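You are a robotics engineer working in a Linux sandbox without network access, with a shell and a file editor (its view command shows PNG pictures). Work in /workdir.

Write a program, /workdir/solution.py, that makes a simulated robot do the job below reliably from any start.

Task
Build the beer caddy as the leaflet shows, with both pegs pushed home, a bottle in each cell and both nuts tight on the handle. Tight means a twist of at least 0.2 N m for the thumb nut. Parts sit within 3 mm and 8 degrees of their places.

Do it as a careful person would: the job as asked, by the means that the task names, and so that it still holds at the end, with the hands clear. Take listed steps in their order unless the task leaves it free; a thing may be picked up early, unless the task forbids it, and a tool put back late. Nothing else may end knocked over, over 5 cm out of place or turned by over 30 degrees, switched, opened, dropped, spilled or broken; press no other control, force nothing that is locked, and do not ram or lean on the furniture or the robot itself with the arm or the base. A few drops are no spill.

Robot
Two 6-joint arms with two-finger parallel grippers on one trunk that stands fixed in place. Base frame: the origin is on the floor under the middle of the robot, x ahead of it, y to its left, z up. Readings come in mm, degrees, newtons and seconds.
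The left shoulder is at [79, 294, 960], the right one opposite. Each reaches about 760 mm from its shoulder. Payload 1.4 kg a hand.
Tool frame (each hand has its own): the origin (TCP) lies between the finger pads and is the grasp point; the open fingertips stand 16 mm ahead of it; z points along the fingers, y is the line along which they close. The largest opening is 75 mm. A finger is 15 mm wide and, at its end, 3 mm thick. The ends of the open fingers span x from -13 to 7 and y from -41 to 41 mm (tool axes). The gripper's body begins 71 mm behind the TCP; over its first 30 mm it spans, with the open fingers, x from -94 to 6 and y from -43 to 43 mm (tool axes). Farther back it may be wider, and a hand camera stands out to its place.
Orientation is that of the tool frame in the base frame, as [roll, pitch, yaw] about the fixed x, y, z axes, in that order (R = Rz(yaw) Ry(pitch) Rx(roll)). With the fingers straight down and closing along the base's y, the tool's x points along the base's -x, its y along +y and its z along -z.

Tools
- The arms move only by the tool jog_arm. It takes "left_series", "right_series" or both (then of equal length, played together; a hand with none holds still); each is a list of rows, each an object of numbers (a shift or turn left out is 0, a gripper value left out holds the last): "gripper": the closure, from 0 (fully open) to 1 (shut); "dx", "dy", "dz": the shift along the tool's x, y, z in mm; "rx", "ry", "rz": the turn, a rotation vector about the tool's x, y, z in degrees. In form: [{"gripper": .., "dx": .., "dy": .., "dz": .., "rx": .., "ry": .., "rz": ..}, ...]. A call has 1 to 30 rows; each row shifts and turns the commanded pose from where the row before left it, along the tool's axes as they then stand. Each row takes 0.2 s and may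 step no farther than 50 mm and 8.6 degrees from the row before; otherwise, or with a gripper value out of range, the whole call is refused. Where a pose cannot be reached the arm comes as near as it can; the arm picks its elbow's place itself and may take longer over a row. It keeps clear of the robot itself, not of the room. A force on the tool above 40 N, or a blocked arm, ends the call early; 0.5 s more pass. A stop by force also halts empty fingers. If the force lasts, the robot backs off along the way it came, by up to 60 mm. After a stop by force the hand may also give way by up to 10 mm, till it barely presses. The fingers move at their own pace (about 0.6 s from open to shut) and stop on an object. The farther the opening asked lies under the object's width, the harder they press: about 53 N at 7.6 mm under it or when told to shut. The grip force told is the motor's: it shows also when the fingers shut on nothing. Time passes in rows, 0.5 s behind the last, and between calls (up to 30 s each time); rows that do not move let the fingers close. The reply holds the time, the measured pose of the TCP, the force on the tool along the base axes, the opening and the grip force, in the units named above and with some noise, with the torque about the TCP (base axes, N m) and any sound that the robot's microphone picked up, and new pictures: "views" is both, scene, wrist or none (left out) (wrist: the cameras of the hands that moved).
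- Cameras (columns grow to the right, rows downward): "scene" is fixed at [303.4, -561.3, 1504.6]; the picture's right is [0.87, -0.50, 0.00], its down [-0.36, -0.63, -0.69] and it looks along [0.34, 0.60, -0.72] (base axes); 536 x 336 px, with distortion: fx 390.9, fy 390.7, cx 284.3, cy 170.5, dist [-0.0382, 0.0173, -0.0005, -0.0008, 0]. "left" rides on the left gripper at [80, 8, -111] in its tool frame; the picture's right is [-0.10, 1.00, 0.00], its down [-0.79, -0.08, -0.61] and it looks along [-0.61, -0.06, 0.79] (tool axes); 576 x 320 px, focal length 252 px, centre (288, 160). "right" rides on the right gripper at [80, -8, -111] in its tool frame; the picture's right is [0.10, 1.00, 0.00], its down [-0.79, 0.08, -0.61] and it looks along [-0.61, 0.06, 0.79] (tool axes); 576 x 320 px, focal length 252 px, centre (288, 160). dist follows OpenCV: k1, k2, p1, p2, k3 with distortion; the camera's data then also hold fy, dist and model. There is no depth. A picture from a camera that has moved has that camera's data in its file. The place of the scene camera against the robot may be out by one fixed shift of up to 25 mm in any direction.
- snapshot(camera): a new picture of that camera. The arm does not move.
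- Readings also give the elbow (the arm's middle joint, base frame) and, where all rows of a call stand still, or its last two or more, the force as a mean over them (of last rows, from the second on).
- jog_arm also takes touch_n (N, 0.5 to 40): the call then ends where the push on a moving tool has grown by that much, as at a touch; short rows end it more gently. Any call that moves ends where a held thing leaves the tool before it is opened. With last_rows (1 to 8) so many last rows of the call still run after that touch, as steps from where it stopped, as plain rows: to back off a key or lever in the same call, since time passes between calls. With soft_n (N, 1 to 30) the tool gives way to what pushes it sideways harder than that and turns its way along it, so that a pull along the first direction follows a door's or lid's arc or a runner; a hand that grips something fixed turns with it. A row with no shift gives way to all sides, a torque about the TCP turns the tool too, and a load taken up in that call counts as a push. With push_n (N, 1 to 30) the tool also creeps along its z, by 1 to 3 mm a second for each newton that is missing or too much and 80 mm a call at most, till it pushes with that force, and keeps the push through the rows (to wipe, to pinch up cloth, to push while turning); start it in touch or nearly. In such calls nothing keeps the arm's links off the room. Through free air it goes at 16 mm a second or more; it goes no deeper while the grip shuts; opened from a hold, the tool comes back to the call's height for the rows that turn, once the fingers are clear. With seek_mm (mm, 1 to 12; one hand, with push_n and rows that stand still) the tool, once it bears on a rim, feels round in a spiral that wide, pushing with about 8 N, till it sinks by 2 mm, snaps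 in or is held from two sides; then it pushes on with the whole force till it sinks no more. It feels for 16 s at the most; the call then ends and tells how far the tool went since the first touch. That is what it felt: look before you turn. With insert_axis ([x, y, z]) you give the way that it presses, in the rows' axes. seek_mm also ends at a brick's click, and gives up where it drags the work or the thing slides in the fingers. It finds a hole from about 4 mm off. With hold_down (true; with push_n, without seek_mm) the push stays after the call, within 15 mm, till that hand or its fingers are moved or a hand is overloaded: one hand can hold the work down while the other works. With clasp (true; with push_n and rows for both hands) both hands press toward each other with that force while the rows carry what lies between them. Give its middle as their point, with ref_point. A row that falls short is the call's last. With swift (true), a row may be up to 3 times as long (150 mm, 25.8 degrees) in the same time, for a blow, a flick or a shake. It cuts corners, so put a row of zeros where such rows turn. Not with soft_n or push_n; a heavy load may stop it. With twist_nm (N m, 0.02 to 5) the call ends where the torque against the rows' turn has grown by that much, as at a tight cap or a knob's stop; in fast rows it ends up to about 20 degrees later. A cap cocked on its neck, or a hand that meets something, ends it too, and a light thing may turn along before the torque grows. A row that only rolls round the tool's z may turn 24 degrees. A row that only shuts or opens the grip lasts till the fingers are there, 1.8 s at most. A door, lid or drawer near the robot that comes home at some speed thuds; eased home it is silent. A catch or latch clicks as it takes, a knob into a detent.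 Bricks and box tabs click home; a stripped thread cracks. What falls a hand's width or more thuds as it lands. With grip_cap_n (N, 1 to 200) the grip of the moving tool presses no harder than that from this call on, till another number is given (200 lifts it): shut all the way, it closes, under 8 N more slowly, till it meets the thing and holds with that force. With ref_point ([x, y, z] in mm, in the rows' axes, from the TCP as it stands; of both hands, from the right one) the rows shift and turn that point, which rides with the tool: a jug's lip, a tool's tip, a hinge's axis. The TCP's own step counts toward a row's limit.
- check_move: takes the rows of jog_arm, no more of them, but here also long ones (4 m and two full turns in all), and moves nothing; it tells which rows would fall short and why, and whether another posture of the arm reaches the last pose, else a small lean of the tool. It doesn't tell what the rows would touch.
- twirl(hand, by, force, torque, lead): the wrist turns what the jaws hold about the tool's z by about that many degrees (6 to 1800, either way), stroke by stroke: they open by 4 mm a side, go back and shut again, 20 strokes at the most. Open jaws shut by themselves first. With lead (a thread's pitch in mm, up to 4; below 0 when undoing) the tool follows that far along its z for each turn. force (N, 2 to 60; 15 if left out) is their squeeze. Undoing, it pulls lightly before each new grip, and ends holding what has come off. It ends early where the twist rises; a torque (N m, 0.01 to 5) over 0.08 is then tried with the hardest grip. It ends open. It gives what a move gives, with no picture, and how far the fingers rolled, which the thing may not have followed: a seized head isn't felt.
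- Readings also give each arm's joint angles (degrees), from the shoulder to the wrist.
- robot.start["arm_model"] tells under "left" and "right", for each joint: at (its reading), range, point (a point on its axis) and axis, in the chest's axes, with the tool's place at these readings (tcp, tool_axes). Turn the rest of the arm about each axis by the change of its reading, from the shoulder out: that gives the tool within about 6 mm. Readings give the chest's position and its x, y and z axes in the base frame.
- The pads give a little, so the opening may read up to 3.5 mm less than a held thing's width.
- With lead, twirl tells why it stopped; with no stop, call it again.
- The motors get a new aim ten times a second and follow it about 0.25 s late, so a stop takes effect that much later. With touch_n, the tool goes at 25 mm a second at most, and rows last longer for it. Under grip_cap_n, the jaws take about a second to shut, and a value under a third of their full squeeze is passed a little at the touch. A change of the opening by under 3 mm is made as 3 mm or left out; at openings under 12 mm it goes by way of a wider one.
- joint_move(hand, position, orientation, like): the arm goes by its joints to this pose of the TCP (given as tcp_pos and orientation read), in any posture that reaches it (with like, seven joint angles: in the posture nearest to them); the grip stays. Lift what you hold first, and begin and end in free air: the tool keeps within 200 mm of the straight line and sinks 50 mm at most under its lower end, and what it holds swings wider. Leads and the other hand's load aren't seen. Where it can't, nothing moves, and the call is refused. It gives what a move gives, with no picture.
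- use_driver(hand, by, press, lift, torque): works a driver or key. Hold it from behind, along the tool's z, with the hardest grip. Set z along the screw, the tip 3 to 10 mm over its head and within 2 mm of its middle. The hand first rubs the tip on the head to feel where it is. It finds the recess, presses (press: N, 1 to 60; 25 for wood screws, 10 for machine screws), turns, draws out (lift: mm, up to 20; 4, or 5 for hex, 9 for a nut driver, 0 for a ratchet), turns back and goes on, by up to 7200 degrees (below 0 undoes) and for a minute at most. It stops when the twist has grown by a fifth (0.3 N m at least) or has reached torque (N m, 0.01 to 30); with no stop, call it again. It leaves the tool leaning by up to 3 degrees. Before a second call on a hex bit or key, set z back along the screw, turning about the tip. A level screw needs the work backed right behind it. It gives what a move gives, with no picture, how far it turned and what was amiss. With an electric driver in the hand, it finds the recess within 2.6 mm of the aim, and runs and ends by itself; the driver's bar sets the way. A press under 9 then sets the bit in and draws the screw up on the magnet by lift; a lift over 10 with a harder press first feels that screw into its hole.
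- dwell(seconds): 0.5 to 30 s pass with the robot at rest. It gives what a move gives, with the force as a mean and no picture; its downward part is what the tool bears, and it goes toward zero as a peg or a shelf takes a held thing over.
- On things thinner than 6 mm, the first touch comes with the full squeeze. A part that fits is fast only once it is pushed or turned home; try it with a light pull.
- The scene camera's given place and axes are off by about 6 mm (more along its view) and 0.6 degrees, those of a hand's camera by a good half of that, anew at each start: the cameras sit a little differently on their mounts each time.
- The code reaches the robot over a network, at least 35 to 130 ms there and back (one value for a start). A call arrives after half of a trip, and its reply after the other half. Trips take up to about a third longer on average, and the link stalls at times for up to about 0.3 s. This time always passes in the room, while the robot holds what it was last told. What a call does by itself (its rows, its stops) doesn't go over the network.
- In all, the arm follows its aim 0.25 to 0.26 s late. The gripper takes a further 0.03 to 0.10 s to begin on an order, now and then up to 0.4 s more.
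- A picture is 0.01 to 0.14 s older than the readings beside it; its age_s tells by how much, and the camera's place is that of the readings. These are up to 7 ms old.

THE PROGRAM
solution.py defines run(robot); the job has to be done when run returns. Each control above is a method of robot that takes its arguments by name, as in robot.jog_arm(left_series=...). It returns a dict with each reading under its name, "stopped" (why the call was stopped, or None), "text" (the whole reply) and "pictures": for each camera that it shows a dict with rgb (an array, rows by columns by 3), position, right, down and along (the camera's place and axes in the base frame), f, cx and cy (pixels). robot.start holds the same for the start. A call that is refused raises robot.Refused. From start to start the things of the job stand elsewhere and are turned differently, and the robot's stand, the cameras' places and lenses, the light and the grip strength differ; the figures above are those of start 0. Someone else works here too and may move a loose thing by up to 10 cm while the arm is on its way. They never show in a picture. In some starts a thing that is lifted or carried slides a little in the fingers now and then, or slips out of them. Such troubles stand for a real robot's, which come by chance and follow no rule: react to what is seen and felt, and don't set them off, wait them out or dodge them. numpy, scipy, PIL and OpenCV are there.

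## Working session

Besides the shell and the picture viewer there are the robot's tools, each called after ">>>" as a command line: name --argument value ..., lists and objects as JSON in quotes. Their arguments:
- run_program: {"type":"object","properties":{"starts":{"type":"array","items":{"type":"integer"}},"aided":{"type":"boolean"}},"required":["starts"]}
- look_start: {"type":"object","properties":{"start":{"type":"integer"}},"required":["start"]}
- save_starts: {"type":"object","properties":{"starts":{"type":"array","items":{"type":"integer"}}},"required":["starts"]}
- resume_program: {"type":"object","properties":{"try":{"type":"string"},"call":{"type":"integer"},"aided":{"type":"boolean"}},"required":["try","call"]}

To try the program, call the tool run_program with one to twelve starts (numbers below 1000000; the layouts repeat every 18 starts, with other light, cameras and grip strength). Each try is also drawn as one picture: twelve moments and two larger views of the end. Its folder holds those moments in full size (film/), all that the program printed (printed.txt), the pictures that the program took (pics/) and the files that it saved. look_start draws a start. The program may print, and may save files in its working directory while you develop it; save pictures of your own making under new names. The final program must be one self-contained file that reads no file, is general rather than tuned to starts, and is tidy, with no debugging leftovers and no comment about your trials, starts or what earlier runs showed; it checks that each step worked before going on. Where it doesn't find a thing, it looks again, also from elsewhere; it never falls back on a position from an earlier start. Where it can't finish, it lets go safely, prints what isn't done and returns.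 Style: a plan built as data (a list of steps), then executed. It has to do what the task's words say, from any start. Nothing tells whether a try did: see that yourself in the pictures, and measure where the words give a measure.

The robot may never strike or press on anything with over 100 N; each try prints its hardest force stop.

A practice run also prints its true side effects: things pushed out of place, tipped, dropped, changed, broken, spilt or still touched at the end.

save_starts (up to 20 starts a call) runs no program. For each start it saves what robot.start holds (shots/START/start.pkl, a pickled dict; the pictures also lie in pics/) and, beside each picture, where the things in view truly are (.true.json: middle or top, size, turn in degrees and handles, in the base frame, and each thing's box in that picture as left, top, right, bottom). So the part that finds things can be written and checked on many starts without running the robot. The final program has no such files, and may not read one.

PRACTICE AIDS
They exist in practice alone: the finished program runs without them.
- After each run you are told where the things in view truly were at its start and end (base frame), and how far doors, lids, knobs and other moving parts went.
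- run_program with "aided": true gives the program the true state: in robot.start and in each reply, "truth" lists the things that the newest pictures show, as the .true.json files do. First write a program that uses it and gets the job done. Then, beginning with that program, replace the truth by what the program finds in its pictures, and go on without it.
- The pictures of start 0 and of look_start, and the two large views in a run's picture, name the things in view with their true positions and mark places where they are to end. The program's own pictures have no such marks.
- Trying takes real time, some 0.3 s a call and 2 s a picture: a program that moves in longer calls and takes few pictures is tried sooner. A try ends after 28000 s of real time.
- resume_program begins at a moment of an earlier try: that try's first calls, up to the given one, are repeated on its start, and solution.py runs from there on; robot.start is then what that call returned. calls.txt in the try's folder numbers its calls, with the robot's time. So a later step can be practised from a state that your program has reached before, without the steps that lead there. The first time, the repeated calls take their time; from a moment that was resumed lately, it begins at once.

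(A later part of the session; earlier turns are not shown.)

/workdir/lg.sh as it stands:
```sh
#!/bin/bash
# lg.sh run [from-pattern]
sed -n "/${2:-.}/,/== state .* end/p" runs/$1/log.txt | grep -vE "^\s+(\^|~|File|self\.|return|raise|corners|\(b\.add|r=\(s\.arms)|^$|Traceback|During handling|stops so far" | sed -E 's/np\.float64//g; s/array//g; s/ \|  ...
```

```bash
cd /workdir && W=150 ./lg.sh 036_start11 "step 2 True" | grep -v "look \|press \|watch\|      move" | head -110
```

```text
== state 133 t=245.1 step 2 True
 sits end board [ 0.9 102. 0.87 81.81] [-0.32 -0.25 0.18] [ 0.08 -0.03 0.08]
[135 245s] grasp ('right', 'peg', ([ 426., -197., 749.]), (4.4))
[143 256s] set_down (([ 416., -146., 749.]), 122)
[151 270s] grasp ('right', 'peg', ([ 417., -147., 749.]), (1.8))
[159 282s] fit ('right', 'peg')
 lead_in [1 1 1] togo 40.0 off [ 0. -0.3 -0.2] turn [-0. -0.1 -0.1] sd [0.34 0.29 0.34 0.23 0.46 0.27]
[173 297s] leave ('right', 'peg')
 sits peg [ 0. 0. 0.69 41.88] [-22.27 0.44 -0.76] [-5.04 -2.75 -0.45]
[178 301s] grasp ('right', 'bottle', ([ 638., -185., 740.]), (2.1))
 move 185 right rows 6 err [-2.2 -0.7 -4.4] [-0.1 1. 0. ] F [ 2.7 -0.1 -3.4] w 28.2
[186 317s] set_down (([640., -76., 740.]), 25)
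 move 187 right rows 7 err [-3.5 -0.9 -4.3] [-0.3 1.4 -0. ] F [-3. -0.6 -4.1] w 28.2
[194 327s] grasp ('right', 'bottle', ([ 605., -283., 740.]), (2.4))
 move 201 right rows 6 err [-3.9 -0.4 -4.3] [-0. 0.9 0. ] F [-1.1 -0.2 -3.7] w 28.2
[202 343s] set_down (([ 680., -174., 740.]), 8)
 move 203 right rows 8 err [-3.1 0.6 -4.1] [0.1 1. 0.1] F [-3.1 -1.5 -4.3] w 28.2
 move 209 right rows 5 err [3.2 1.2 3.6] [ 0.1 -0.8 -0. ] F [ 1.9 -0.3 -0.7] w 50.3
 pinch 22.260860034546155 17.0 [ 0. 138. 0.]
 push 1 [20.76] [ 2.1 -0.6 0.9]
 push 1 [20.36] [ 0.7 -1.9 2.3]
 push 2 [19.73] [-0.4 -2.4 2. ]
 push 3 [14.86] [-0.3 -2. 1.3]
 push 3 [13.78] [ 1.6 -2.6 0.7]
 push [14.32] [-0.1 -1.5 3.7]
 move 228 right rows 2 err [-1.1 -2.2 -2.8] [-0.2 0.6 0. ] F [-0.5 0.9 -0.1] w 32.0
 sits peg [ 0. 0. 0.37 21.17] [-0.5 0. 0. ] [0. 0. 0.]
 sits peg [ 0.25 19.92 0.11 23.19] [-3. 0. 0.] [0. 0. 0.]
 sits peg [ 0.51 35.47 0.56 50.57] [-19.37 -0.7 -0.77] [ 1.5 -1.28 1.12]
TROUBLE 3 Changed('a peg is not home') peg>back_off
== state 238 t=397.8 trouble 3
recover peg
 sits peg [ 0.55 33.52 0.58 53.22] [-19.53 -0.93 -1.46] [ 4.94 -3.16 1.38]
 pinch 19.85996655675804 17.0 [172.59 -0. 51.12]
 push 1 [18.3] [ 0.9 -0.8 0.4]
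 push 1 [17.38] [-1.9 -1.4 -0.2]
 push 2 [16.06] [ 0.6 -1.5 1. ]
 push 3 [9.16] [ 0.6 -1.7 0.7]
 push 3 [7.29] [-0.5 -3.4 3.1]
 push 3 [3.26] [ 4.8 -2.5 -0.7]
 push 3 [-1.77] [ 1.9 -2.2 1.2]
 push 3 [-7.27] [ 1.5 -2.9 3.2]
 push [-7.05] [ 2. -1.8 3.4]
 sits peg [ 0.05 20.68 0.31 26.55] [-0.5 0. 0. ] [0. 0. 0.]
 sits peg [ 0.68 29.6 0.54 37.8 ] [-13.16 -0.65 -0.55] [ 3.94 -1.66 0.28]
 move 272 right rows 16 err [-2.2 0.6 -3.4] [-0.2 0.4 0.3] F [ 1.1 0. -0.5] w 32.0
 sits peg [ 0.81 25.06 0.56 35.23] [-12.73 -0.51 -0.3 ] [10.1 -0.95 0.64]
TROUBLE 3 Changed('a peg is not home') peg>back_off
== state 273 t=457.4 trouble 3
recover peg
 sits peg [ 0.76 24.5 0.51 49.08] [-12.72 -0.27 -0.14] [ 9.49 -1.16 0.57]
[278 459s] rest left
 move 282 right rows 47 err [-3.3 -1.4 -0.1] [-0.3 0.7 0. ] F [-1.2 -0.4 0.3] w 32.0
 pinch 12.733030546349298 16.7 [172.59 -0. 51.12]
 push 1 [7.02] [ 2.4 -0.4 -0.8]
 push 1 [3.56] [ 2.3 -0.8 -0.3]
 push 1 [2.83] [-0.2 -1.5 1.7]
 push 2 [2.36] [-1.9 -3.6 2.1]
 push 3 [0.26] [ 0.6 -2.5 0.7]
 push 3 [-1.37] [-0.8 -4. 2. ]
 push 3 [-3.56] [ 0.4 -2.5 1.4]
 push 3 [-5.87] [ 0.2 -2.8 2.9]
 push [-5.35] [-1.2 -2.1 3.6]
 sits peg [ 0. 0. 0.62 25.39] [-0.29 0.18 -0.06] [-0.98 -0.39 -0.16]
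== state 304 t=500.1 step 3 True
[304 500s] grasp ('right', 'peg', ([363., -65., 749.]), (4.1))
[313 547s] set_down (([ 540., -269., 749.]), 83)
[323 570s] slide (([426., 57., 740.]), 15)
[323 570s] grasp ('right', 'end board', ([448., 138., 745.]), (1.4))
[323 570s] rest left
 move 325 right rows 35 err [-2.8 0.7 -3.5] [-0.4 0.3 0.1] F [-1.5 -1.8 -0.6] w 29.9
 move 334 right rows 40 err [ 7. -1.4 -0.9] [-0.6 -1.5 -0.9] F [-1. -0.7 -0.6] w 11.6
[338 601s] slide (([395., 36., 740.]), 121)
[338 601s] grasp ('left', 'end board', ([503., 67., 744.]), (1.4))
[338 601s] rest right
 move 339 right rows 17 err [2.6 0.2 2.4] [ 0.3 -0.3 -0.3] F [0.5 0.1 0.6] w 29.6
 move 348 left rows 48 err [-2.8 6.4 0.9] [ 2.2 0.4 -1.1] F [-1.1 2.8 0.4] w 11.6
== state 352 t=629.0 step 4 True
 sits end board [ 0.9 113.03 0.86 45.72] [-0.09 0.08 0.23] [-0.01 -0.02 -0.09]
[354 629s] grasp ('right', 'peg', ([ 541., -268., 749.]), (2.0))
 move 355 right rows 17 err [3.8 0.1 6.3] [-0.1 -0.6 0.1] F [ 1.8 -0.7 0.3] w 35.4
[362 642s] fit ('right', 'peg')
[362 642s] rest left
 lead_in [1 1 1] togo 41.0 off [ 0. 1.5 -0.3] turn [ 0.4 0.2 -0. ] sd [0.37 0.36 0.37 0.26 0.39 0.28]
[378 665s] leave ('right', 'peg')
 sits peg [ 0. 0. 0.66 43.34] [-21.82 0.14 -0.67] [-6.47 -2.41 -0.1 ]
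 pinch 21.89769297284299 17.0 [172.59 -0. 51.12]
 push 1 [19.5] [ 1. -0.4 0.3]
 push 1 [17.74] [ 1.2 -1.2 0.3]
 push 1 [17.54] [ 0.6 -0.9 0.2]
 push 2 [16.09] [ 1.6 -0.9 2.2]
 push 3 [13.6] [ 0. -3.8 1.5]
 push 3 [11.56] [ 1.1 -2.3 2.7]
 push 3 [10.37] [ 1.5 -2.4 2.8]
 push [10.53] [-1. -2.4 2. ]
 sits peg [ 0. 0. 0.44 16.63] [-0.5 0. 0. ] [0. 0. 0.]
 sits peg [ 0.69 16.79 0.6 25.67] [-9.47 -0.03 -0.56] [-1.31 -0.53 -0.24]
 sits peg [ 0.79 17.91 0.45 28.53] [-10.04 -0. -0.48] [-0.95 -1. 0.07]
TROUBLE 5 Changed('a peg is not home') peg>back_off
== state 417 t=730.6 trouble 5
recover peg
 sits peg [ 0.71 16.62 0.49 28.49] [-9.74 -0.11 -0.6 ] [-0.5 -1.63 0.51]
[421 731s] rest left
 pinch 9.685941587610316 17.0 [172.59 -0. 51.12]
 push 1 [7.05] [ 1.4 -0.5 0.3]
 push 1 [5.3] [ 1.8 -1.4 0.9]
 push 1 [4.93] [ 0.3 -0.8 2.4]
 push 2 [3.44] [ 1.7 -1.8 1.4]
 push 3 [0.91] [ 3.2 -2.2 2.2]
 push 3 [0.57] [ 3. -3.3 2.4]
```

```bash
cd /workdir && grep -E "^== state|pinch|sits (peg|bottle|notch)|TROUBLE" runs/036_start6/log.txt | cut -c1-150; OMP_NUM_THREADS=1 python u7.py $(grep -A1 "TROUBLE 14" runs/036_start11/log.txt | grep state | head -1 | awk '{printf "runs/036_start11/s%04d.pkl",$3}') bottle
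```

```text
== state 10 t=27.0 step 0 True
== state 43 t=88.1 step 1 True
== state 76 t=136.2 step 2 True
   sits peg [ 0.    0.    0.61 39.28] [-20.65  -0.35  -0.08] [-12.98  -1.17   0.08]
   pinch 20.406266072170567 17.1 [  0. 138.   0.]
   sits peg [ 0.    0.    0.79 26.61] [-0.73  0.01 -0.34] [-0.28 -0.59 -0.35]
== state 149 t=228.7 step 3 True
== state 212 t=378.4 step 4 True
   sits peg [ 0.    0.    0.66 30.4 ] [-19.47   0.26  -0.4 ] [ 0.92 -1.48 -0.36]
   pinch 19.437926737507468 17.1 [  0. 138.   0.]
   sits peg [ 0.    0.    0.75 17.58] [-1.69  0.04 -0.38] [ 1.51 -0.54 -0.07]
== state 302 t=515.5 step 5 True
   sits peg [ 0.62 14.17  0.    0.  ] [ 1.32 -0.29  0.08] [-5.9  -0.39 -0.22]
   sits peg [ 0.    0.    0.61 33.06] [-0.5   0.93 -0.56] [-0.43 -1.15  0.61]
== state 334 t=560.0 step 6 True
== state 475 t=1017.5 step 7 True
== state 523 t=1123.6 step 8 True
   sits notched divider [ 0.    0.    0.94 29.32] [-0.03 -0.01 -0.06] [   0.07    0.   -179.73]
== state 557 t=1173.7 step 9 True
   sits notched divider [ 0.    0.    0.92 30.7 ] [-0.01 -0.02 -0.14] [   0.13    0.02 -179.66]
== state 595 t=1242.6 step 10 True
   sits bottle [ 0.78 53.59  0.79 70.62] [-0.02 -1.86 -0.  ] [   0.47    0.46 -180.  ]
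== state 634 t=1299.3 step 11 True
   sits bottle [ 0.87 17.77  0.65 50.  ] [-1.05  3.47 -0.31] [ -0.44  -0.2  -30.  ]
   sits bottle [ 0.65  7.78  0.73 64.49] [-1.88  2.05  0.18] [-0.49  0.35 -0.  ]
== state 701 t=1409.5 step 12 True
   sits bottle [ 0.77 19.05  0.66 52.87] [-1.51 -3.33  0.09] [   0.75   -0.18 -135.  ]
   sits bottle [ 0.8  21.56  0.8  29.47] [-1.3  -2.95  0.15] [ 0.41 -0.3  -0.  ]
   sits bottle [ 0.61 14.79  0.55 33.52] [-0.08  0.76  8.  ] [-0.22 -0.23 -0.  ]
TROUBLE 13 Changed('the bottle sits badly') add
== state 754 t=1498.3 trouble 13
   sits bottle [ 0.66 15.39  0.53 32.75] [-0.07  0.98  8.07] [-0.47 -0.31  0.  ]
   sits bottle [ 0.7  47.3   0.78 53.19] [-1.96 -2.23  0.37] [ 0.59 -0.26  0.  ]
== state 762 t=1512.4 step 13 True
   sits bottle [ 0.79 45.92  0.59 44.72] [-1.33  1.47  0.38] [  0.36  -0.46 -60.  ]
== state 805 t=1574.2 step 14 True
== state 840 t=1626.8 step 15 True
== state 872 t=1674.2 step 16 True
== state 903 t=1725.0 step 17 True
== state 1160 t=2068.3 step 18 True
== state 1400 t=2394.5 step 19 True
== state 1416 t=2415.0 step 20 True
== state 1423 t=2420.8 end
bench [418. 278. 740.] 1.2
slat rack [418. 278. 740.] 1 rel [0. 0. 0.]
bottle [ 814. -253.  740.] 2 rel [ 384. -540.    0.]
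handle [430. 416. 740.] 20 rel [ 14. 138.  -0.]
nut [562. 408. 740.] 9 rel [147. 127.  -0.]
nut [ 371. -179.  740.] 2 rel [ -58. -456.    1.]
floor [387.  48. 740.] 120 rel [ -36. -230.    0.]
divider stand [ 433. -248.  740.] 1 rel [   3. -526.    1.]
== bottle [ 814. -253.  740.] 2
```

```bash
cd /workdir && ls && wc -l src/*.py && cat src/pb_finishing.py
```

```text
__pycache__
an1.py
armmodel.py
base0.py
build.py
cal1.pkl
cal1.py
cal2.pkl
cal2.py
cal3.py
cal_shapes.py
core.py
crop.py
dev
e50.py
e51.py
ed.py
f1.py
f2.py
f3.py
f4.py
g1.py
g2.py
g3.py
g4.py
g5.py
g6.py
g7.py
g8.py
k1.py
k2.py
k3.py
k4.py
k5.py
k6.py
k7.py
kin0.py
lay.py
lg.sh
m2.py
m3.py
m4.py
m5.py
m6.py
m7.py
m8.py
mk
mock.py
mont.py
pics
res.sh
runs
sh.py
sh2.py
shots
solution.py
src
src_034
start0
t1.py
t2.py
t3.py
t4.py
t5.py
t6.py
t7.py
t8.py
t9.py
tr.py
u1.py
u10.py
u11.py
u12.py
u13.py
u2.py
u3.py
u4.py
u5.py
u6.py
u7.py
u8.py
u9.py
up.py
v
   198 src/p1_geometry.py
   207 src/p2_shapes.py
   211 src/p3_sight.py
   236 src/p4_world.py
   237 src/p5_finding.py
   292 src/p6_planning.py
   162 src/p7_motion.py
   330 src/p8_handling.py
   288 src/p9_bench.py
   251 src/pa_fitting.py
   202 src/pb_finishing.py
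    35 src/pc_plan.py
  2649 total


# ---------------------------------------------------------------- pressing parts home and tightening the nuts

TIGHT = 0.2  # N m; a nut counts as tight once the twists read on it exceed this by as much again in all


class Builder(Fitter):
    """Adds the steps that need force."""

    def line_up(self, seats):
        """Brings a hand before the head of each seat's peg; gives their moves."""
        world, arms, pegs = self.world, self.arms, [self.occupant(seat._replace(kind="peg")) for seat in seats]
        handling = HANDLING[seats[0].kind]
        for _ in range(8):
            moves = [move for seat in seats for move in moves_to(world, seat, world.pose(self.floor), [None], ignore=pegs)[:1]]
            blocked = [move for move in moves if move.give.blockers]
            if len(moves) < len(seats):
                self.move_caddy(seats)
            elif blocked:
                self.park(blocked[0].give.blockers[0], arm_space(self.world, blocked[0].hand, seats[0].kind, blocked[0].give.tools))
            else:
                break
        else:
            raise NoWay("the hands have no room to push")

        def tool(seat, move, togo):
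            return world.pose(self.floor) @ short_of(seat, togo) @ move.grip

        opening = handling.width + handling.play
        for seat, move in zip(seats, moves):
            if move is moves[0]:
                self.reach(move.hand, [tool(seat, move, togo) for togo in (seat.entry + 22, 0)], opening)
            else:
                arms.travel(move.hand, world.joints_to(move.hand, tool(seat, move, seat.entry + 22)), opening)
            for _ in range(2):
                self.look(move.hand)
                arms.settle(move.hand, tool(seat, move, seat.entry + 18), 1.5, 2)
        return [move._replace(thing=peg) for move, peg in zip(moves, pegs)]

    def bear_on(self, seats, moves, last):
        """Pushes pegs in gently until nothing gives, then with a last series of forces (N)."""
        world, arms, floor = self.world, self.arms, self.world.pose(self.floor)
        hands, homes = [move.hand for move in moves], [floor @ seat.pose @ move.grip for seat, move in zip(seats, moves)]
        spots = [apply(inv(move.grip), (-30, 0, 0)) for move in moves]
        ways, trims = np.array([floor[:3, :3] @ seat.way for seat in seats]), np.zeros((len(seats), 3))

        def errors():
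            return np.array([apply(home, spot) - apply(arms.tool(hand), spot) for hand, home, spot in zip(hands, homes, spots)])

        def togo():
            return (errors() * ways).sum(1)

        def press(forces):
            trims[:] = np.clip(trims + 0.4 * (errors() - togo()[:, None] * ways), -5, 5)
            goals = [shifted(home, shift) for home, shift in zip(homes, trims - (togo()[:, None] - 3) * ways)]
            arms.send({hand: arms.steer(hand, [world.joints_to(hand, goal)] * len(forces),
                                        [(spot, force * way) for force in forces])[0]
                       for hand, goal, spot, way in zip(hands, goals, spots, ways)})

        for force in (1, 2, 3):
            before = np.inf
            while before - 1.5 > togo().mean() > -4 * len(seats):
                before = togo().mean()
                press([force] * 3)
                log('      push',force,togo(),*map(arms.force,hands))
        press(last)
        log('      push',togo(),*map(arms.force,hands))
        for seat, move in zip(seats, moves):
            world.put(move.thing, self.floor, short_of(seat, 0.5), spread(1))
        arms.send({hand: list(np.linspace(arms.aim[hand], world.joints[hand], 4)) for hand in hands})
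        self.touched(2.0)

    def back_off(self, seats, moves, within):
        """Takes the hands away from the pegs and makes sure that these are so near to home."""
        for seat, move in zip(seats, moves):
            way = self.world.pose(self.floor)[:3, :3] @ seat.way
            self.arms.line(move.hand, shifted(self.arms.tool(move.hand), -16 * way), mm=4, free=False)
            self.arms.withdraw(move.hand)
        if not all(self.sits(move.thing, seat, within) for seat, move in zip(seats, moves)):
            raise Changed("a peg is not home")

    def peg(self, seats):
        """Starts a peg in its hole, takes it anew by the sides of its head, which keeps it square, and pushes it in."""
        world, arms = self.world, self.arms
        self.add(seats)
        move, = self.line_up([PINCH])
        togo = (PINCH.pose - move.thing.pose)[:3, 3] @ PINCH.way
        tool = world.pose(self.floor) @ short_of(PINCH, togo) @ move.grip
        arms.line(move.hand, tool, mm=4)
        arms.settle(move.hand, tool, 1.5, 2)
        held = holds("pinch", arms.grip(move.hand, 0))
        log('   pinch',togo,world.opening[move.hand],to_rotvec(move.grip[:3,:3]))
        if held:
            self.bear_on([PINCH], [move], [0.5])
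        arms.grip(move.hand, HANDLING["pinch"].width + HANDLING["pinch"].play)
        self.back_off([PINCH], [move], 6)

    def press_home(self, seats):
        """Presses both pegs home, hand against hand; one that has come out is put back first."""
        for seat in PUSHES[::-1]:
            if not self.occupant(seat._replace(kind="peg")):
                self.turn_round([PEG_SEAT, PINCH, *seats])
                self.peg([PEG_SEAT, PINCH, *seats])
        moves = self.line_up(PUSHES)
        self.bear_on(PUSHES, moves, [4, 6, 8, 10, 10, 10, 10, 7, 4, 2, 2])
        self.back_off(PUSHES, moves, 1.8)

    def turn_round(self, seats):
        """Turns the caddy end for end, so that the right hand gets at the other peg's hole."""
        if self.occupant(PEG_SEAT):
            self.rename_ends()
        self.move_caddy(seats[:8], seats[8:])

    def turn_nut(self, hand, nut, tools):
        """Leads the shut hand through the poses of a stroke, a few at a time; yields the twist (N m) each time.

        It shows both in the torque reading and in how far the soft wrist trails. The pads soon roll
        off a tight nut, so a stroke begins with single poses and ends once they have."""
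        world, arms = self.world, self.arms
        down = apply(inv(tools[0]), world.pose(nut)[:3, 3]), -1.5 * UP
        for part in np.split(tools, [1, 2, 3, *range(4, len(tools) - 1, 3)])[1:]:
            if not holds("nut", world.opening[hand]):
                return
            joints = [world.joints_to(hand, tool) for tool in [*part, part[-1]]]
            try:
                arms.send({hand: arms.steer(hand, joints, [down] * len(joints))[0]})
            except Stopped:
                return
            trailing = STIFFNESS[5] * (difference(part[-1], arms.tool(hand))[1][2] - 0.6)
            log('      twist %.2f %.2f'%(trailing,arms.reply[hand + "_ft_torque"][2]),arms.force(hand),difference(part[-1], arms.tool(hand))[0],world.opening[hand])
            yield (trailing + arms.reply[hand + "_ft_torque"][2]) / 2

    def tighten(self, seats):
        """Turns a nut down its stud, stroke by stroke, until it is tight on the handle."""
        world, arms, nut = self.world, self.arms, self.occupant(seats[0])
        stroke, opening = stroke_round(world, nut), HANDLING["nut"].width + HANDLING["nut"].play
        if stroke is None:
            self.move_caddy(seats)
            raise Changed("no hand could turn the nut")
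        hand, grip, turns = stroke
        hole = world.all("handle")[0].pose @ inv(HANDLE_SEAT.pose)
        hole = min((apply(hole, seat.pose[:3, 3]) for seat in NUT_SEATS), key=lambda place: norm(place - nut.pose[:3, 3]))
        world.put(nut, self.floor, flat(*hole[:2], nut.pose[2, 3]), spread(0.3, z=1.0, tilt=0.5))
        log('stroke',hand,tilt_of(grip),turns)

        def tools(step=7.2):
            return [flat(*world.pose(nut)[:3, 3], turn) @ grip for turn in np.arange(turns[0], turns[-1] - 1, -step)]

        self.reach(hand, [backed(tools()[0], 25)] + tools(30), opening)
        surplus = 0.0
        for count in range(60):
            for mm in (15, 0)[count > 0:]:
                world.loosen(nut, [0, 0, 0.5, 0, 0, 0])
                self.look(hand, [nut])
                arms.settle(hand, backed(tools()[0], mm), 1.5, 2)
            log('   nut',self.on_floor(nut)[:3,3],difference(tools(10)[0], arms.tool(hand))[0])
            arms.grip(hand, 0)
            for twist in self.turn_nut(hand, nut, tools()):
                surplus += max(twist - TIGHT, 0)
                if surplus > TIGHT:
                    break
            arms.grip(hand, opening)
            self.touched(0.3)
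            if surplus > TIGHT:
                arms.withdraw(hand)
                if self.sits(nut, seats[0], 3.0):
                    return
                raise Changed("the nut has seized above the handle")
            reached = np.argmin([norm(difference(tool, arms.tool(hand))[1]) for tool in tools(8)])
            arms.follow(hand, [world.joints_to(hand, tool) for tool in tools(8)[reached::-1]], free=False)
        raise Trouble("the nut does not get tight")

    def recover(self, kind=None):
        """After a mishap: draws the hands back, looks afresh and sets down what is not of the kind needed next."""
        for hand in HANDS:
            self.check_grip(hand)
        self.touched(2.0)
        for hand in HANDS:
            self.arms.withdraw(hand)
            self.look(hand)
        self.free_hands(kind)

    def carry_out(self, step, seats):
        """Does a step, trying again after each mishap and accepting less room; tells whether it is done."""
        for attempt in range(8):
            self.world.margin = max(4.0 - attempt, 1.0)
            try:
                if attempt:
                    self.recover(seats[0].kind if attempt % 3 else None)
                step.action(self, seats)
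                return True
            except (Trouble, self.arms.robot.Refused) as trouble:
                print(f"{step.title}: {trouble}")
        return False

    def clear_hands(self):
        """Sets down what is still held and takes both hands away from the work."""
        for hand in HANDS:
            for action in (self.recover, functools.partial(self.rest, hand)):
                with contextlib.suppress(Trouble, self.arms.robot.Refused):
                    action()
```

```bash
cd /workdir && cat src/pa_fitting.py src/pc_plan.py
```

```text
# ---------------------------------------------------------------- leading parts into their seats

# How a part is led in. It goes corner first: lead is that corner. profile has rows of (mm still to go,
# dip of the x side, dip of the y side, yaw), from where it is let go back to where it sets out;
# gates are where it may catch on a rim.
Course = namedtuple("Course", "lead profile gates")
COURSES = {
    "end board": Course((6, 40, 0), [(0, 0, 0, 0), (8, 0, 0, 0), (17, 6, 3, 0), (40, 6, 3, 0)], (20,)),
    "peg": Course((0, 0, 0), [(22, 0, 0, 0), (58, 0, 0, 0)], (38,)),
    "slat": Course((64.5, 4, 0), [(0, 0, 0, 0), (70, 0, 0, 0), (79, 1.5, 7, 0), (104, 1.5, 7, 0)], (84,)),
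    "notched divider": Course((59.5, 3, 0), [(0, 0, 0, 0), (1, 0, 0, 0), (6, 1.2, 7, 0), (14, 1.2, 7, 0),
                                             (66, 1.2, 0, 0), (76, 1.2, 0, 16), (100, 1.2, 0, 16)], (80, 8)),
    "forked divider": Course((0, 3, 32), [(23, 0, 5.5, 0), (69, 0, 5.5, 0), (80, 0, 5.5, 28), (100, 0, 5.5, 46)], (64, 32)),
    "bottle": Course((27, 0, 0), [(0, 0, 0, 0), (54, 0, 0, 0), (62, 3, 0, 0), (92, 3, 0, 0)], (72, 64)),
    "handle": Course((66, 0, 0), [(0, 0, 0, 0), (14, 0, 0, 0), (23, 2.5, 0, 0), (52, 2.5, 0, 0)], (32, 26)),
    "nut": Course((0, 0, 0), [(9, 0, 0, 0), (36, 0, 0, 0)], (16,)),
}
MATTERS = {"peg": [1, 1, 1, 0, 0, 0], "nut": [1, 1, 1, 0.3, 0.3, 0], "bottle": [0.6, 0.6, 0.6, 0.6, 0.6, 0]}
LEEWAY = {"peg": 30, "nut": 15, "bottle": 3}  # mm by which these may be off their places once they are let go
# How these may shift and turn in their seats, along the floor's axes.
PLAY = {"peg": [0.3, 0.3, 0.3, 5, 0.7, 0.5], "notched divider": [0.3, 0.3, 0.3, 0.3, 3, 0.3], "bottle": spread(1, tilt=0.3)}
WOBBLE = np.array([0.15, 0.15, 0.03, 0.15, 0.5, 0.1])  # of a board in its mortise, along its own axes


class Way:
    """The poses, in the floor's frame, through which a part goes to its seat."""

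    def __init__(self, seat, pose, signs=(1, 1, 1)):
        self.seat, self.home, self.signs, self.course = seat, pose, np.array(signs), COURSES[seat.kind]
        self.lead = np.array(self.course.lead) * [*signs[:2], 1]
        self.levels, *self.angles = np.array(self.course.profile, float).T
        self.start, self.end = self.levels[-1], self.levels[0]
        self.strays = np.zeros((2, 3))  # how far the rim at each gate stands off its place

    def pose(self, togo, shift=np.zeros(3), swing=0.0):
        dip_x, dip_y, yaw = self.signs * [np.interp(togo, self.levels, column) for column in self.angles]
        dipped = frame(self.lead, rot("z", swing) @ rot("y", dip_x) @ rot("x", -dip_y)) @ frame(-self.lead)
        stray = self.strays[sum(togo < gate - 4.5 for gate in self.course.gates[:-1])]
        return shifted(self.home @ flat(0, 0, 0, yaw) @ dipped, shift + stray - togo * self.seat.way)

    def togo(self, pose):
        return float((apply(self.home, self.lead) - apply(pose, self.lead)) @ self.seat.way)


class Fitter(Bench):
    """Brings parts to the caddy and fits them."""

    def on_floor(self, thing):
        return inv(self.world.pose(self.floor)) @ self.world.pose(thing)

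    def tool_to(self, thing, pose):
        """The tool's pose that has a held thing at a pose in the floor's frame."""
        return self.world.pose(self.floor) @ pose @ inv(thing.pose)

    def occupant(self, seat):
        """The part that has been put on a seat, if any."""
        return next((thing for thing in members(self.world, self.floor)[1:]
                     if thing.kind == seat.kind and norm(thing.pose[:2, 3] - seat.pose[:2, 3]) < 30), None)

    def touched(self, mm=0.7):
        """Allows that a touch has shifted the caddy and rocked its boards."""
        for floor in self.world.all("floor"):
            unsettle(self.world, floor, mm)
        for board in self.world.all("end board"):
            if board.seat:
                self.world.loosen(board, WOBBLE * min(mm / 0.7, 1), self.world.pose(board))

    def aim_at_studs(self, way):
        """Leads a way to the tips of the studs as they stand, since the boards may lean."""
        tips = [apply(board.pose, (0, 0, 237)) for board in self.world.all("end board")]
        tips.sort(key=lambda tip: norm(tip - apply(way.home, way.lead)))
        way.strays = np.array([(x - np.copysign(66, x), y, 0) for x, y, _ in tips])

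    def best_way(self, hand, thing, seat):
        """Of the like ways in which a held thing may go in, the one that leaves the arm most room."""
        world, room = self.world, gripper_room(self.world, hand, seat.kind)
        home = on_caddy(room, world.pose(self.floor), seat, inv(thing.pose), 1.0).pose
        if home is None:
            raise NoWay(f"the {hand} hand can't bring the {seat.kind} to its place as it holds it")

        def cost(way):
            joints = [world.joints_to(hand, self.tool_to(thing, way.pose(togo))) for togo in way.levels]
            return sum(4 / max(joint_room(q) + 2, 0.1) + 6 / max(room.clearance(q) + 2, 0.1) for q in joints)

        return min((Way(seat, home, signs) for signs in itertools.product((1, -1), repeat=3)), key=cost)

    def doubt_of(self, thing, point):
        """How far off (mm) a thing may stand from where it is thought to be on the caddy; also what counts in that."""
        weights = np.array([1, 1, 0.6, 0.3, 0.3, 0.8]) * MATTERS.get(thing.kind, 1)
        return np.sqrt(np.diag(self.world.doubt(thing, self.floor, point)) @ weights ** 2 / 3), weights

    def watch(self, hand, thing, way):
        """Looks until it is known closely how a held thing stands to the caddy; gives the hand that sees it best."""
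        world, eye = self.world, hand
        tools = [self.tool_to(thing, way.pose(togo)) for togo in (way.seat.entry, way.end)]
        others = [world.joints[hand]] + [world.joints_to(hand, tool) for tool in tools + [backed(tools[-1])]]
        self.look(hand, [thing])
        for _ in range(4):
            point = apply(world.pose(thing), way.lead)
            doubt, weights = self.doubt_of(thing, point)
            if doubt < 0.3:
                break
            eye = other(hand)
            views = Outlook(world, eye, others=others).on_pair(thing, members(world, self.floor), point, weights)
            self.view_from(eye, views, [thing])
        return eye

    def lead_to(self, hand, thing, way, togo, free=True):
        """Moves a held thing along its way, without force."""
        levels = np.linspace(way.togo(self.on_floor(thing)), togo, 5)[1:]
        self.arms.line(hand, *(self.tool_to(thing, way.pose(level)) for level in levels), mm=6, free=free)

    def press(self, hand, thing, way, steps):
        """Leads a held thing through steps of (mm to go, shift, swing, force); gives how far it has yet to go."""
        world, turn = self.world, self.world.pose(self.floor)[:3, :3]
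        point = thing.pose[:3, 3]
        joints = [world.joints_to(hand, self.tool_to(thing, way.pose(*step[:3]))) for step in steps]
        self.arms.send({hand: self.arms.steer(hand, joints, [(point, turn @ step[3]) for step in steps])[0]})
        return way.togo(self.on_floor(thing))

    def lead_in(self, hand, thing, way):
        """Advances a held thing, feeling round wherever it catches; tells whether it got to its place."""
        seat, still = way.seat, np.zeros(3)
        across = np.linalg.svd(seat.way[None])[2][1:]
        togo, stride, effort = way.togo(self.on_floor(thing)), 4.0, 0
        while effort < 6 and togo > way.end + 2:
            goal = max([togo - stride, way.end - 1.5] + [gate - 4 for gate in way.course.gates if gate < togo - 1])
            if effort == 0:
                levels = np.linspace(togo, goal, int((togo - goal) / 3) + 3)[1:]
                steps = [(level, still, 0, 0.5 * seat.way) for level in levels]
            else:
                goal, force = togo - 2, (1 + 0.3 * effort) * seat.way
                steps = [(goal, 0.6 * effort * side, 0.4 * effort * np.sin(0.3 * turn), force + 0.25 * effort * side)
                         for turn in range(1, 21) for side in [ring(1, 8)[turn % 8] @ across]]
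                steps += [(goal, still, 0, force)]
            before, togo = togo, self.press(hand, thing, way, steps + steps[-1:])
            went = before - togo > max(0.5 * (before - goal), 2 if effort else 0)
            stride, effort = (min(2 * stride, 20), 0) if went else (4.0, effort + 1)
        if togo < way.end + 3:  # it may have dropped in while it was still dipped
            self.press(hand, thing, way, [(way.end - 0.5, still, 0, 0.5 * seat.way)] * 3)
        return togo < way.end + 3

    def centre(self, hand, thing, way, eye):
        """Sets a held thing in the middle of the play that it has at its seat."""
        for _ in range(3):
            if norm((self.on_floor(thing) - way.home)[:2, 3]) < 1.0:
                return
            self.arms.settle(hand, self.tool_to(thing, way.pose(1.0)), 0.7, 2)
            self.look(eye, [thing])
            log('   centre',self.on_floor(thing)[:3,3]-way.home[:3,3])

    def fit(self, hand, thing, seat):
        """Carries a held thing to its seat, lines it up by eye and leads it in."""
        world, arms = self.world, self.arms
        way = self.best_way(hand, thing, seat)
        tools = [self.tool_to(thing, way.pose(togo)) for togo in (way.start, seat.entry, way.end)]
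        self.reach(hand, tools + [backed(tools[-1])])
        for _ in range(3):
            world.loosen(thing, SLID, arms.tool(hand))
            eye = self.watch(hand, thing, way)
            for gap in (8, 3):
                self.lead_to(hand, thing, way, seat.entry + gap)
                self.look(eye, [thing])
                if seat.kind in ("handle", "nut"):
                    self.aim_at_studs(way)
            arms.settle(hand, self.tool_to(thing, way.pose(seat.entry + 2)), 0.8)
            done = self.lead_in(hand, thing, way)
            self.touched()
            world.loosen(thing, SLID, arms.tool(hand))
            self.look(eye, [thing])
            if done and way.togo(self.on_floor(thing)) < way.end + 4:
                if seat.kind == "bottle":
                    self.centre(hand, thing, way, eye)
                return way
            self.lead_to(hand, thing, way, way.start, free=False)
        raise Changed(f"the {thing.kind} does not go into its place")

    def leave(self, hand, thing, way):
        """Lets go of a thing at its seat."""
        self.world.put(thing, self.floor, way.pose(way.end) if thing.kind in ("peg", "nut") else way.home, spread(0.3))
        thing.seat = way.seat
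        self.let_go(hand, thing.kind)

    def sits(self, thing, seat, within=None):
        """Looks until it has seen where a part on the caddy lies; tells whether that is so near to its seat.

        Each further round of looks starts afresh, from better viewpoints and with more doubt."""
        within, middle = within or LEEWAY.get(thing.kind, 2.5), thing.shape.corners.mean(0) * UP
        play = PLAY.get(thing.kind, spread(0.3, z=0.3, tilt=0.7, yaw=0.3))
        for doubt in (0, within / 2, within / 2 + 8):
            self.world.put(thing, self.floor, short_of(seat, doubt) if doubt else thing.pose,
                           play + (doubt or 0.5 + within / 5) * np.abs([*seat.way, 0, 0, 0]))
            scores = [(0, 1e-6)]
            for eye in HANDS:
                scores.append(self.look(self.face(thing, eye) if doubt else eye, [thing]).get(thing, (0, 0)))
            agreement, outline = np.array(scores).T
            seen = outline.sum() > 8 and np.average(agreement, weights=outline) > 0.48
            log('   sits',thing.kind,np.array(scores[1:]).ravel(),apply(thing.pose, middle) - apply(seat.pose, middle),difference(seat.pose,thing.pose)[1])
            if seen and norm(apply(thing.pose, middle) - apply(seat.pose, middle)) < within:
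                return True
        if seen:
            return False
        if outline.sum() > 15 and np.average(agreement, weights=outline) < 0.25:
            self.lose(thing)
        raise Changed(f"the {thing.kind} is not seen at its place")

    def free_hands(self, kept=None):
        """Sets down what the hands hold, except a part of the kind to be kept."""
        for thing in filter(None, map(self.world.held, HANDS)):
            if thing.kind != kept:
                self.park(thing)

    def fetch(self, seats):
        """Takes a part for the first of the seats, or the one that sits badly in it; gives the hand that has it.

        Loose things are put out of its way, and the caddy is moved if need be."""
        world, seat = self.world, seats[0]
        for _ in range(12):
            self.find(seat.kind)
            site, misfits = world.pose(self.floor), list(filter(None, [self.occupant(seat)]))
            things = misfits or stock(world, seat.kind)
            moves = moves_to(world, seat, site, things, ignore=misfits)
            if moves and not moves[0].take.blockers + moves[0].give.blockers:
                self.take(moves[0])
                return moves[0].hand
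            uses = moves_to(world, seat, site, [None], ignore=things)
            if moves:
                tools = moves[0].take.tools + moves[0].give.tools
                self.park((moves[0].take.blockers + moves[0].give.blockers)[0], arm_space(self.world, moves[0].hand, seat.kind, tools))
            elif uses and is_loose(things[0]):
                things.sort(key=lambda thing: norm(world.pose(thing)[:2, 3] - arm_base(uses[0].hand)[:2]))
                self.park(max(things, key=lambda thing: within_grasp(world, thing)), uses=uses)
            else:
                self.move_caddy(seats)
        raise NoWay(f"no way was found to bring the {seat.kind} to its place")

    def add(self, seats):
        """Fits a part to the first of the seats, unless one sits there as it should."""
        world, seat = self.world, seats[0]
        if self.occupant(seat) and self.sits(self.occupant(seat), seat):
            return
        if seat.through:
            self.add([seat.through, *seats])
        self.free_hands(None if self.occupant(seat) else seat.kind)
        hand = next((hand for hand in HANDS if world.held(hand)), None) or self.fetch(seats)
        thing = world.held(hand)
        self.leave(hand, thing, self.fit(hand, thing, seat))
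        if not self.sits(thing, seat):
            raise Changed(f"the {thing.kind} sits badly")


# ---------------------------------------------------------------- the plan

# A step: its title, what does it, and the seats that it serves; the action also gets the seats of the later steps.
Step = namedtuple("Step", "title action seats")
PLAN = [
    Step("slide the floor within reach of both arms", lambda builder, seats: builder.move_caddy(seats[:4], seats[4:]), []),
    *(Step("stand an end board in the floor", Builder.add, [seat]) for seat in BOARD_SEATS),
    Step("push the first peg in", Builder.peg, [PEG_SEAT, PINCH]),
    Step("turn the caddy round", Builder.turn_round, []),
    Step("push the second peg in", Builder.peg, [PEG_SEAT, PINCH]),
    Step("press both pegs home", Builder.press_home, PUSHES),
    *(Step("slide a slat into the grooves", Builder.add, [seat]) for seat in SLAT_SEATS),
    Step("stand the notched divider in its slot", Builder.add, [NOTCHED_SEAT]),
    Step("cross it with the forked divider", Builder.add, [FORKED_SEAT]),
    *(Step("put a bottle into a cell", Builder.add, [seat]) for seat in BOTTLE_SEATS),
    Step("lay the handle over the studs", Builder.add, [HANDLE_SEAT]),
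    *(Step("set a nut on its stud", Builder.add, [seat]) for seat in NUT_SEATS),
    *(Step("screw a nut tight", Builder.tighten, [seat]) for seat in NUT_SEATS),
    Step("make sure that the first nut is still tight", Builder.tighten, NUT_SEATS[:1]),
]


def seats_from(number):
    return [seat for step in PLAN[number:] for seat in step.seats]


def run(robot):
    builder = Builder(robot)
    for number, step in enumerate(PLAN):
        if not builder.carry_out(step, seats_from(number)):
            print("Not done: " + "; ".join(step.title for step in PLAN[number:]))
            break
    builder.clear_hands()
```

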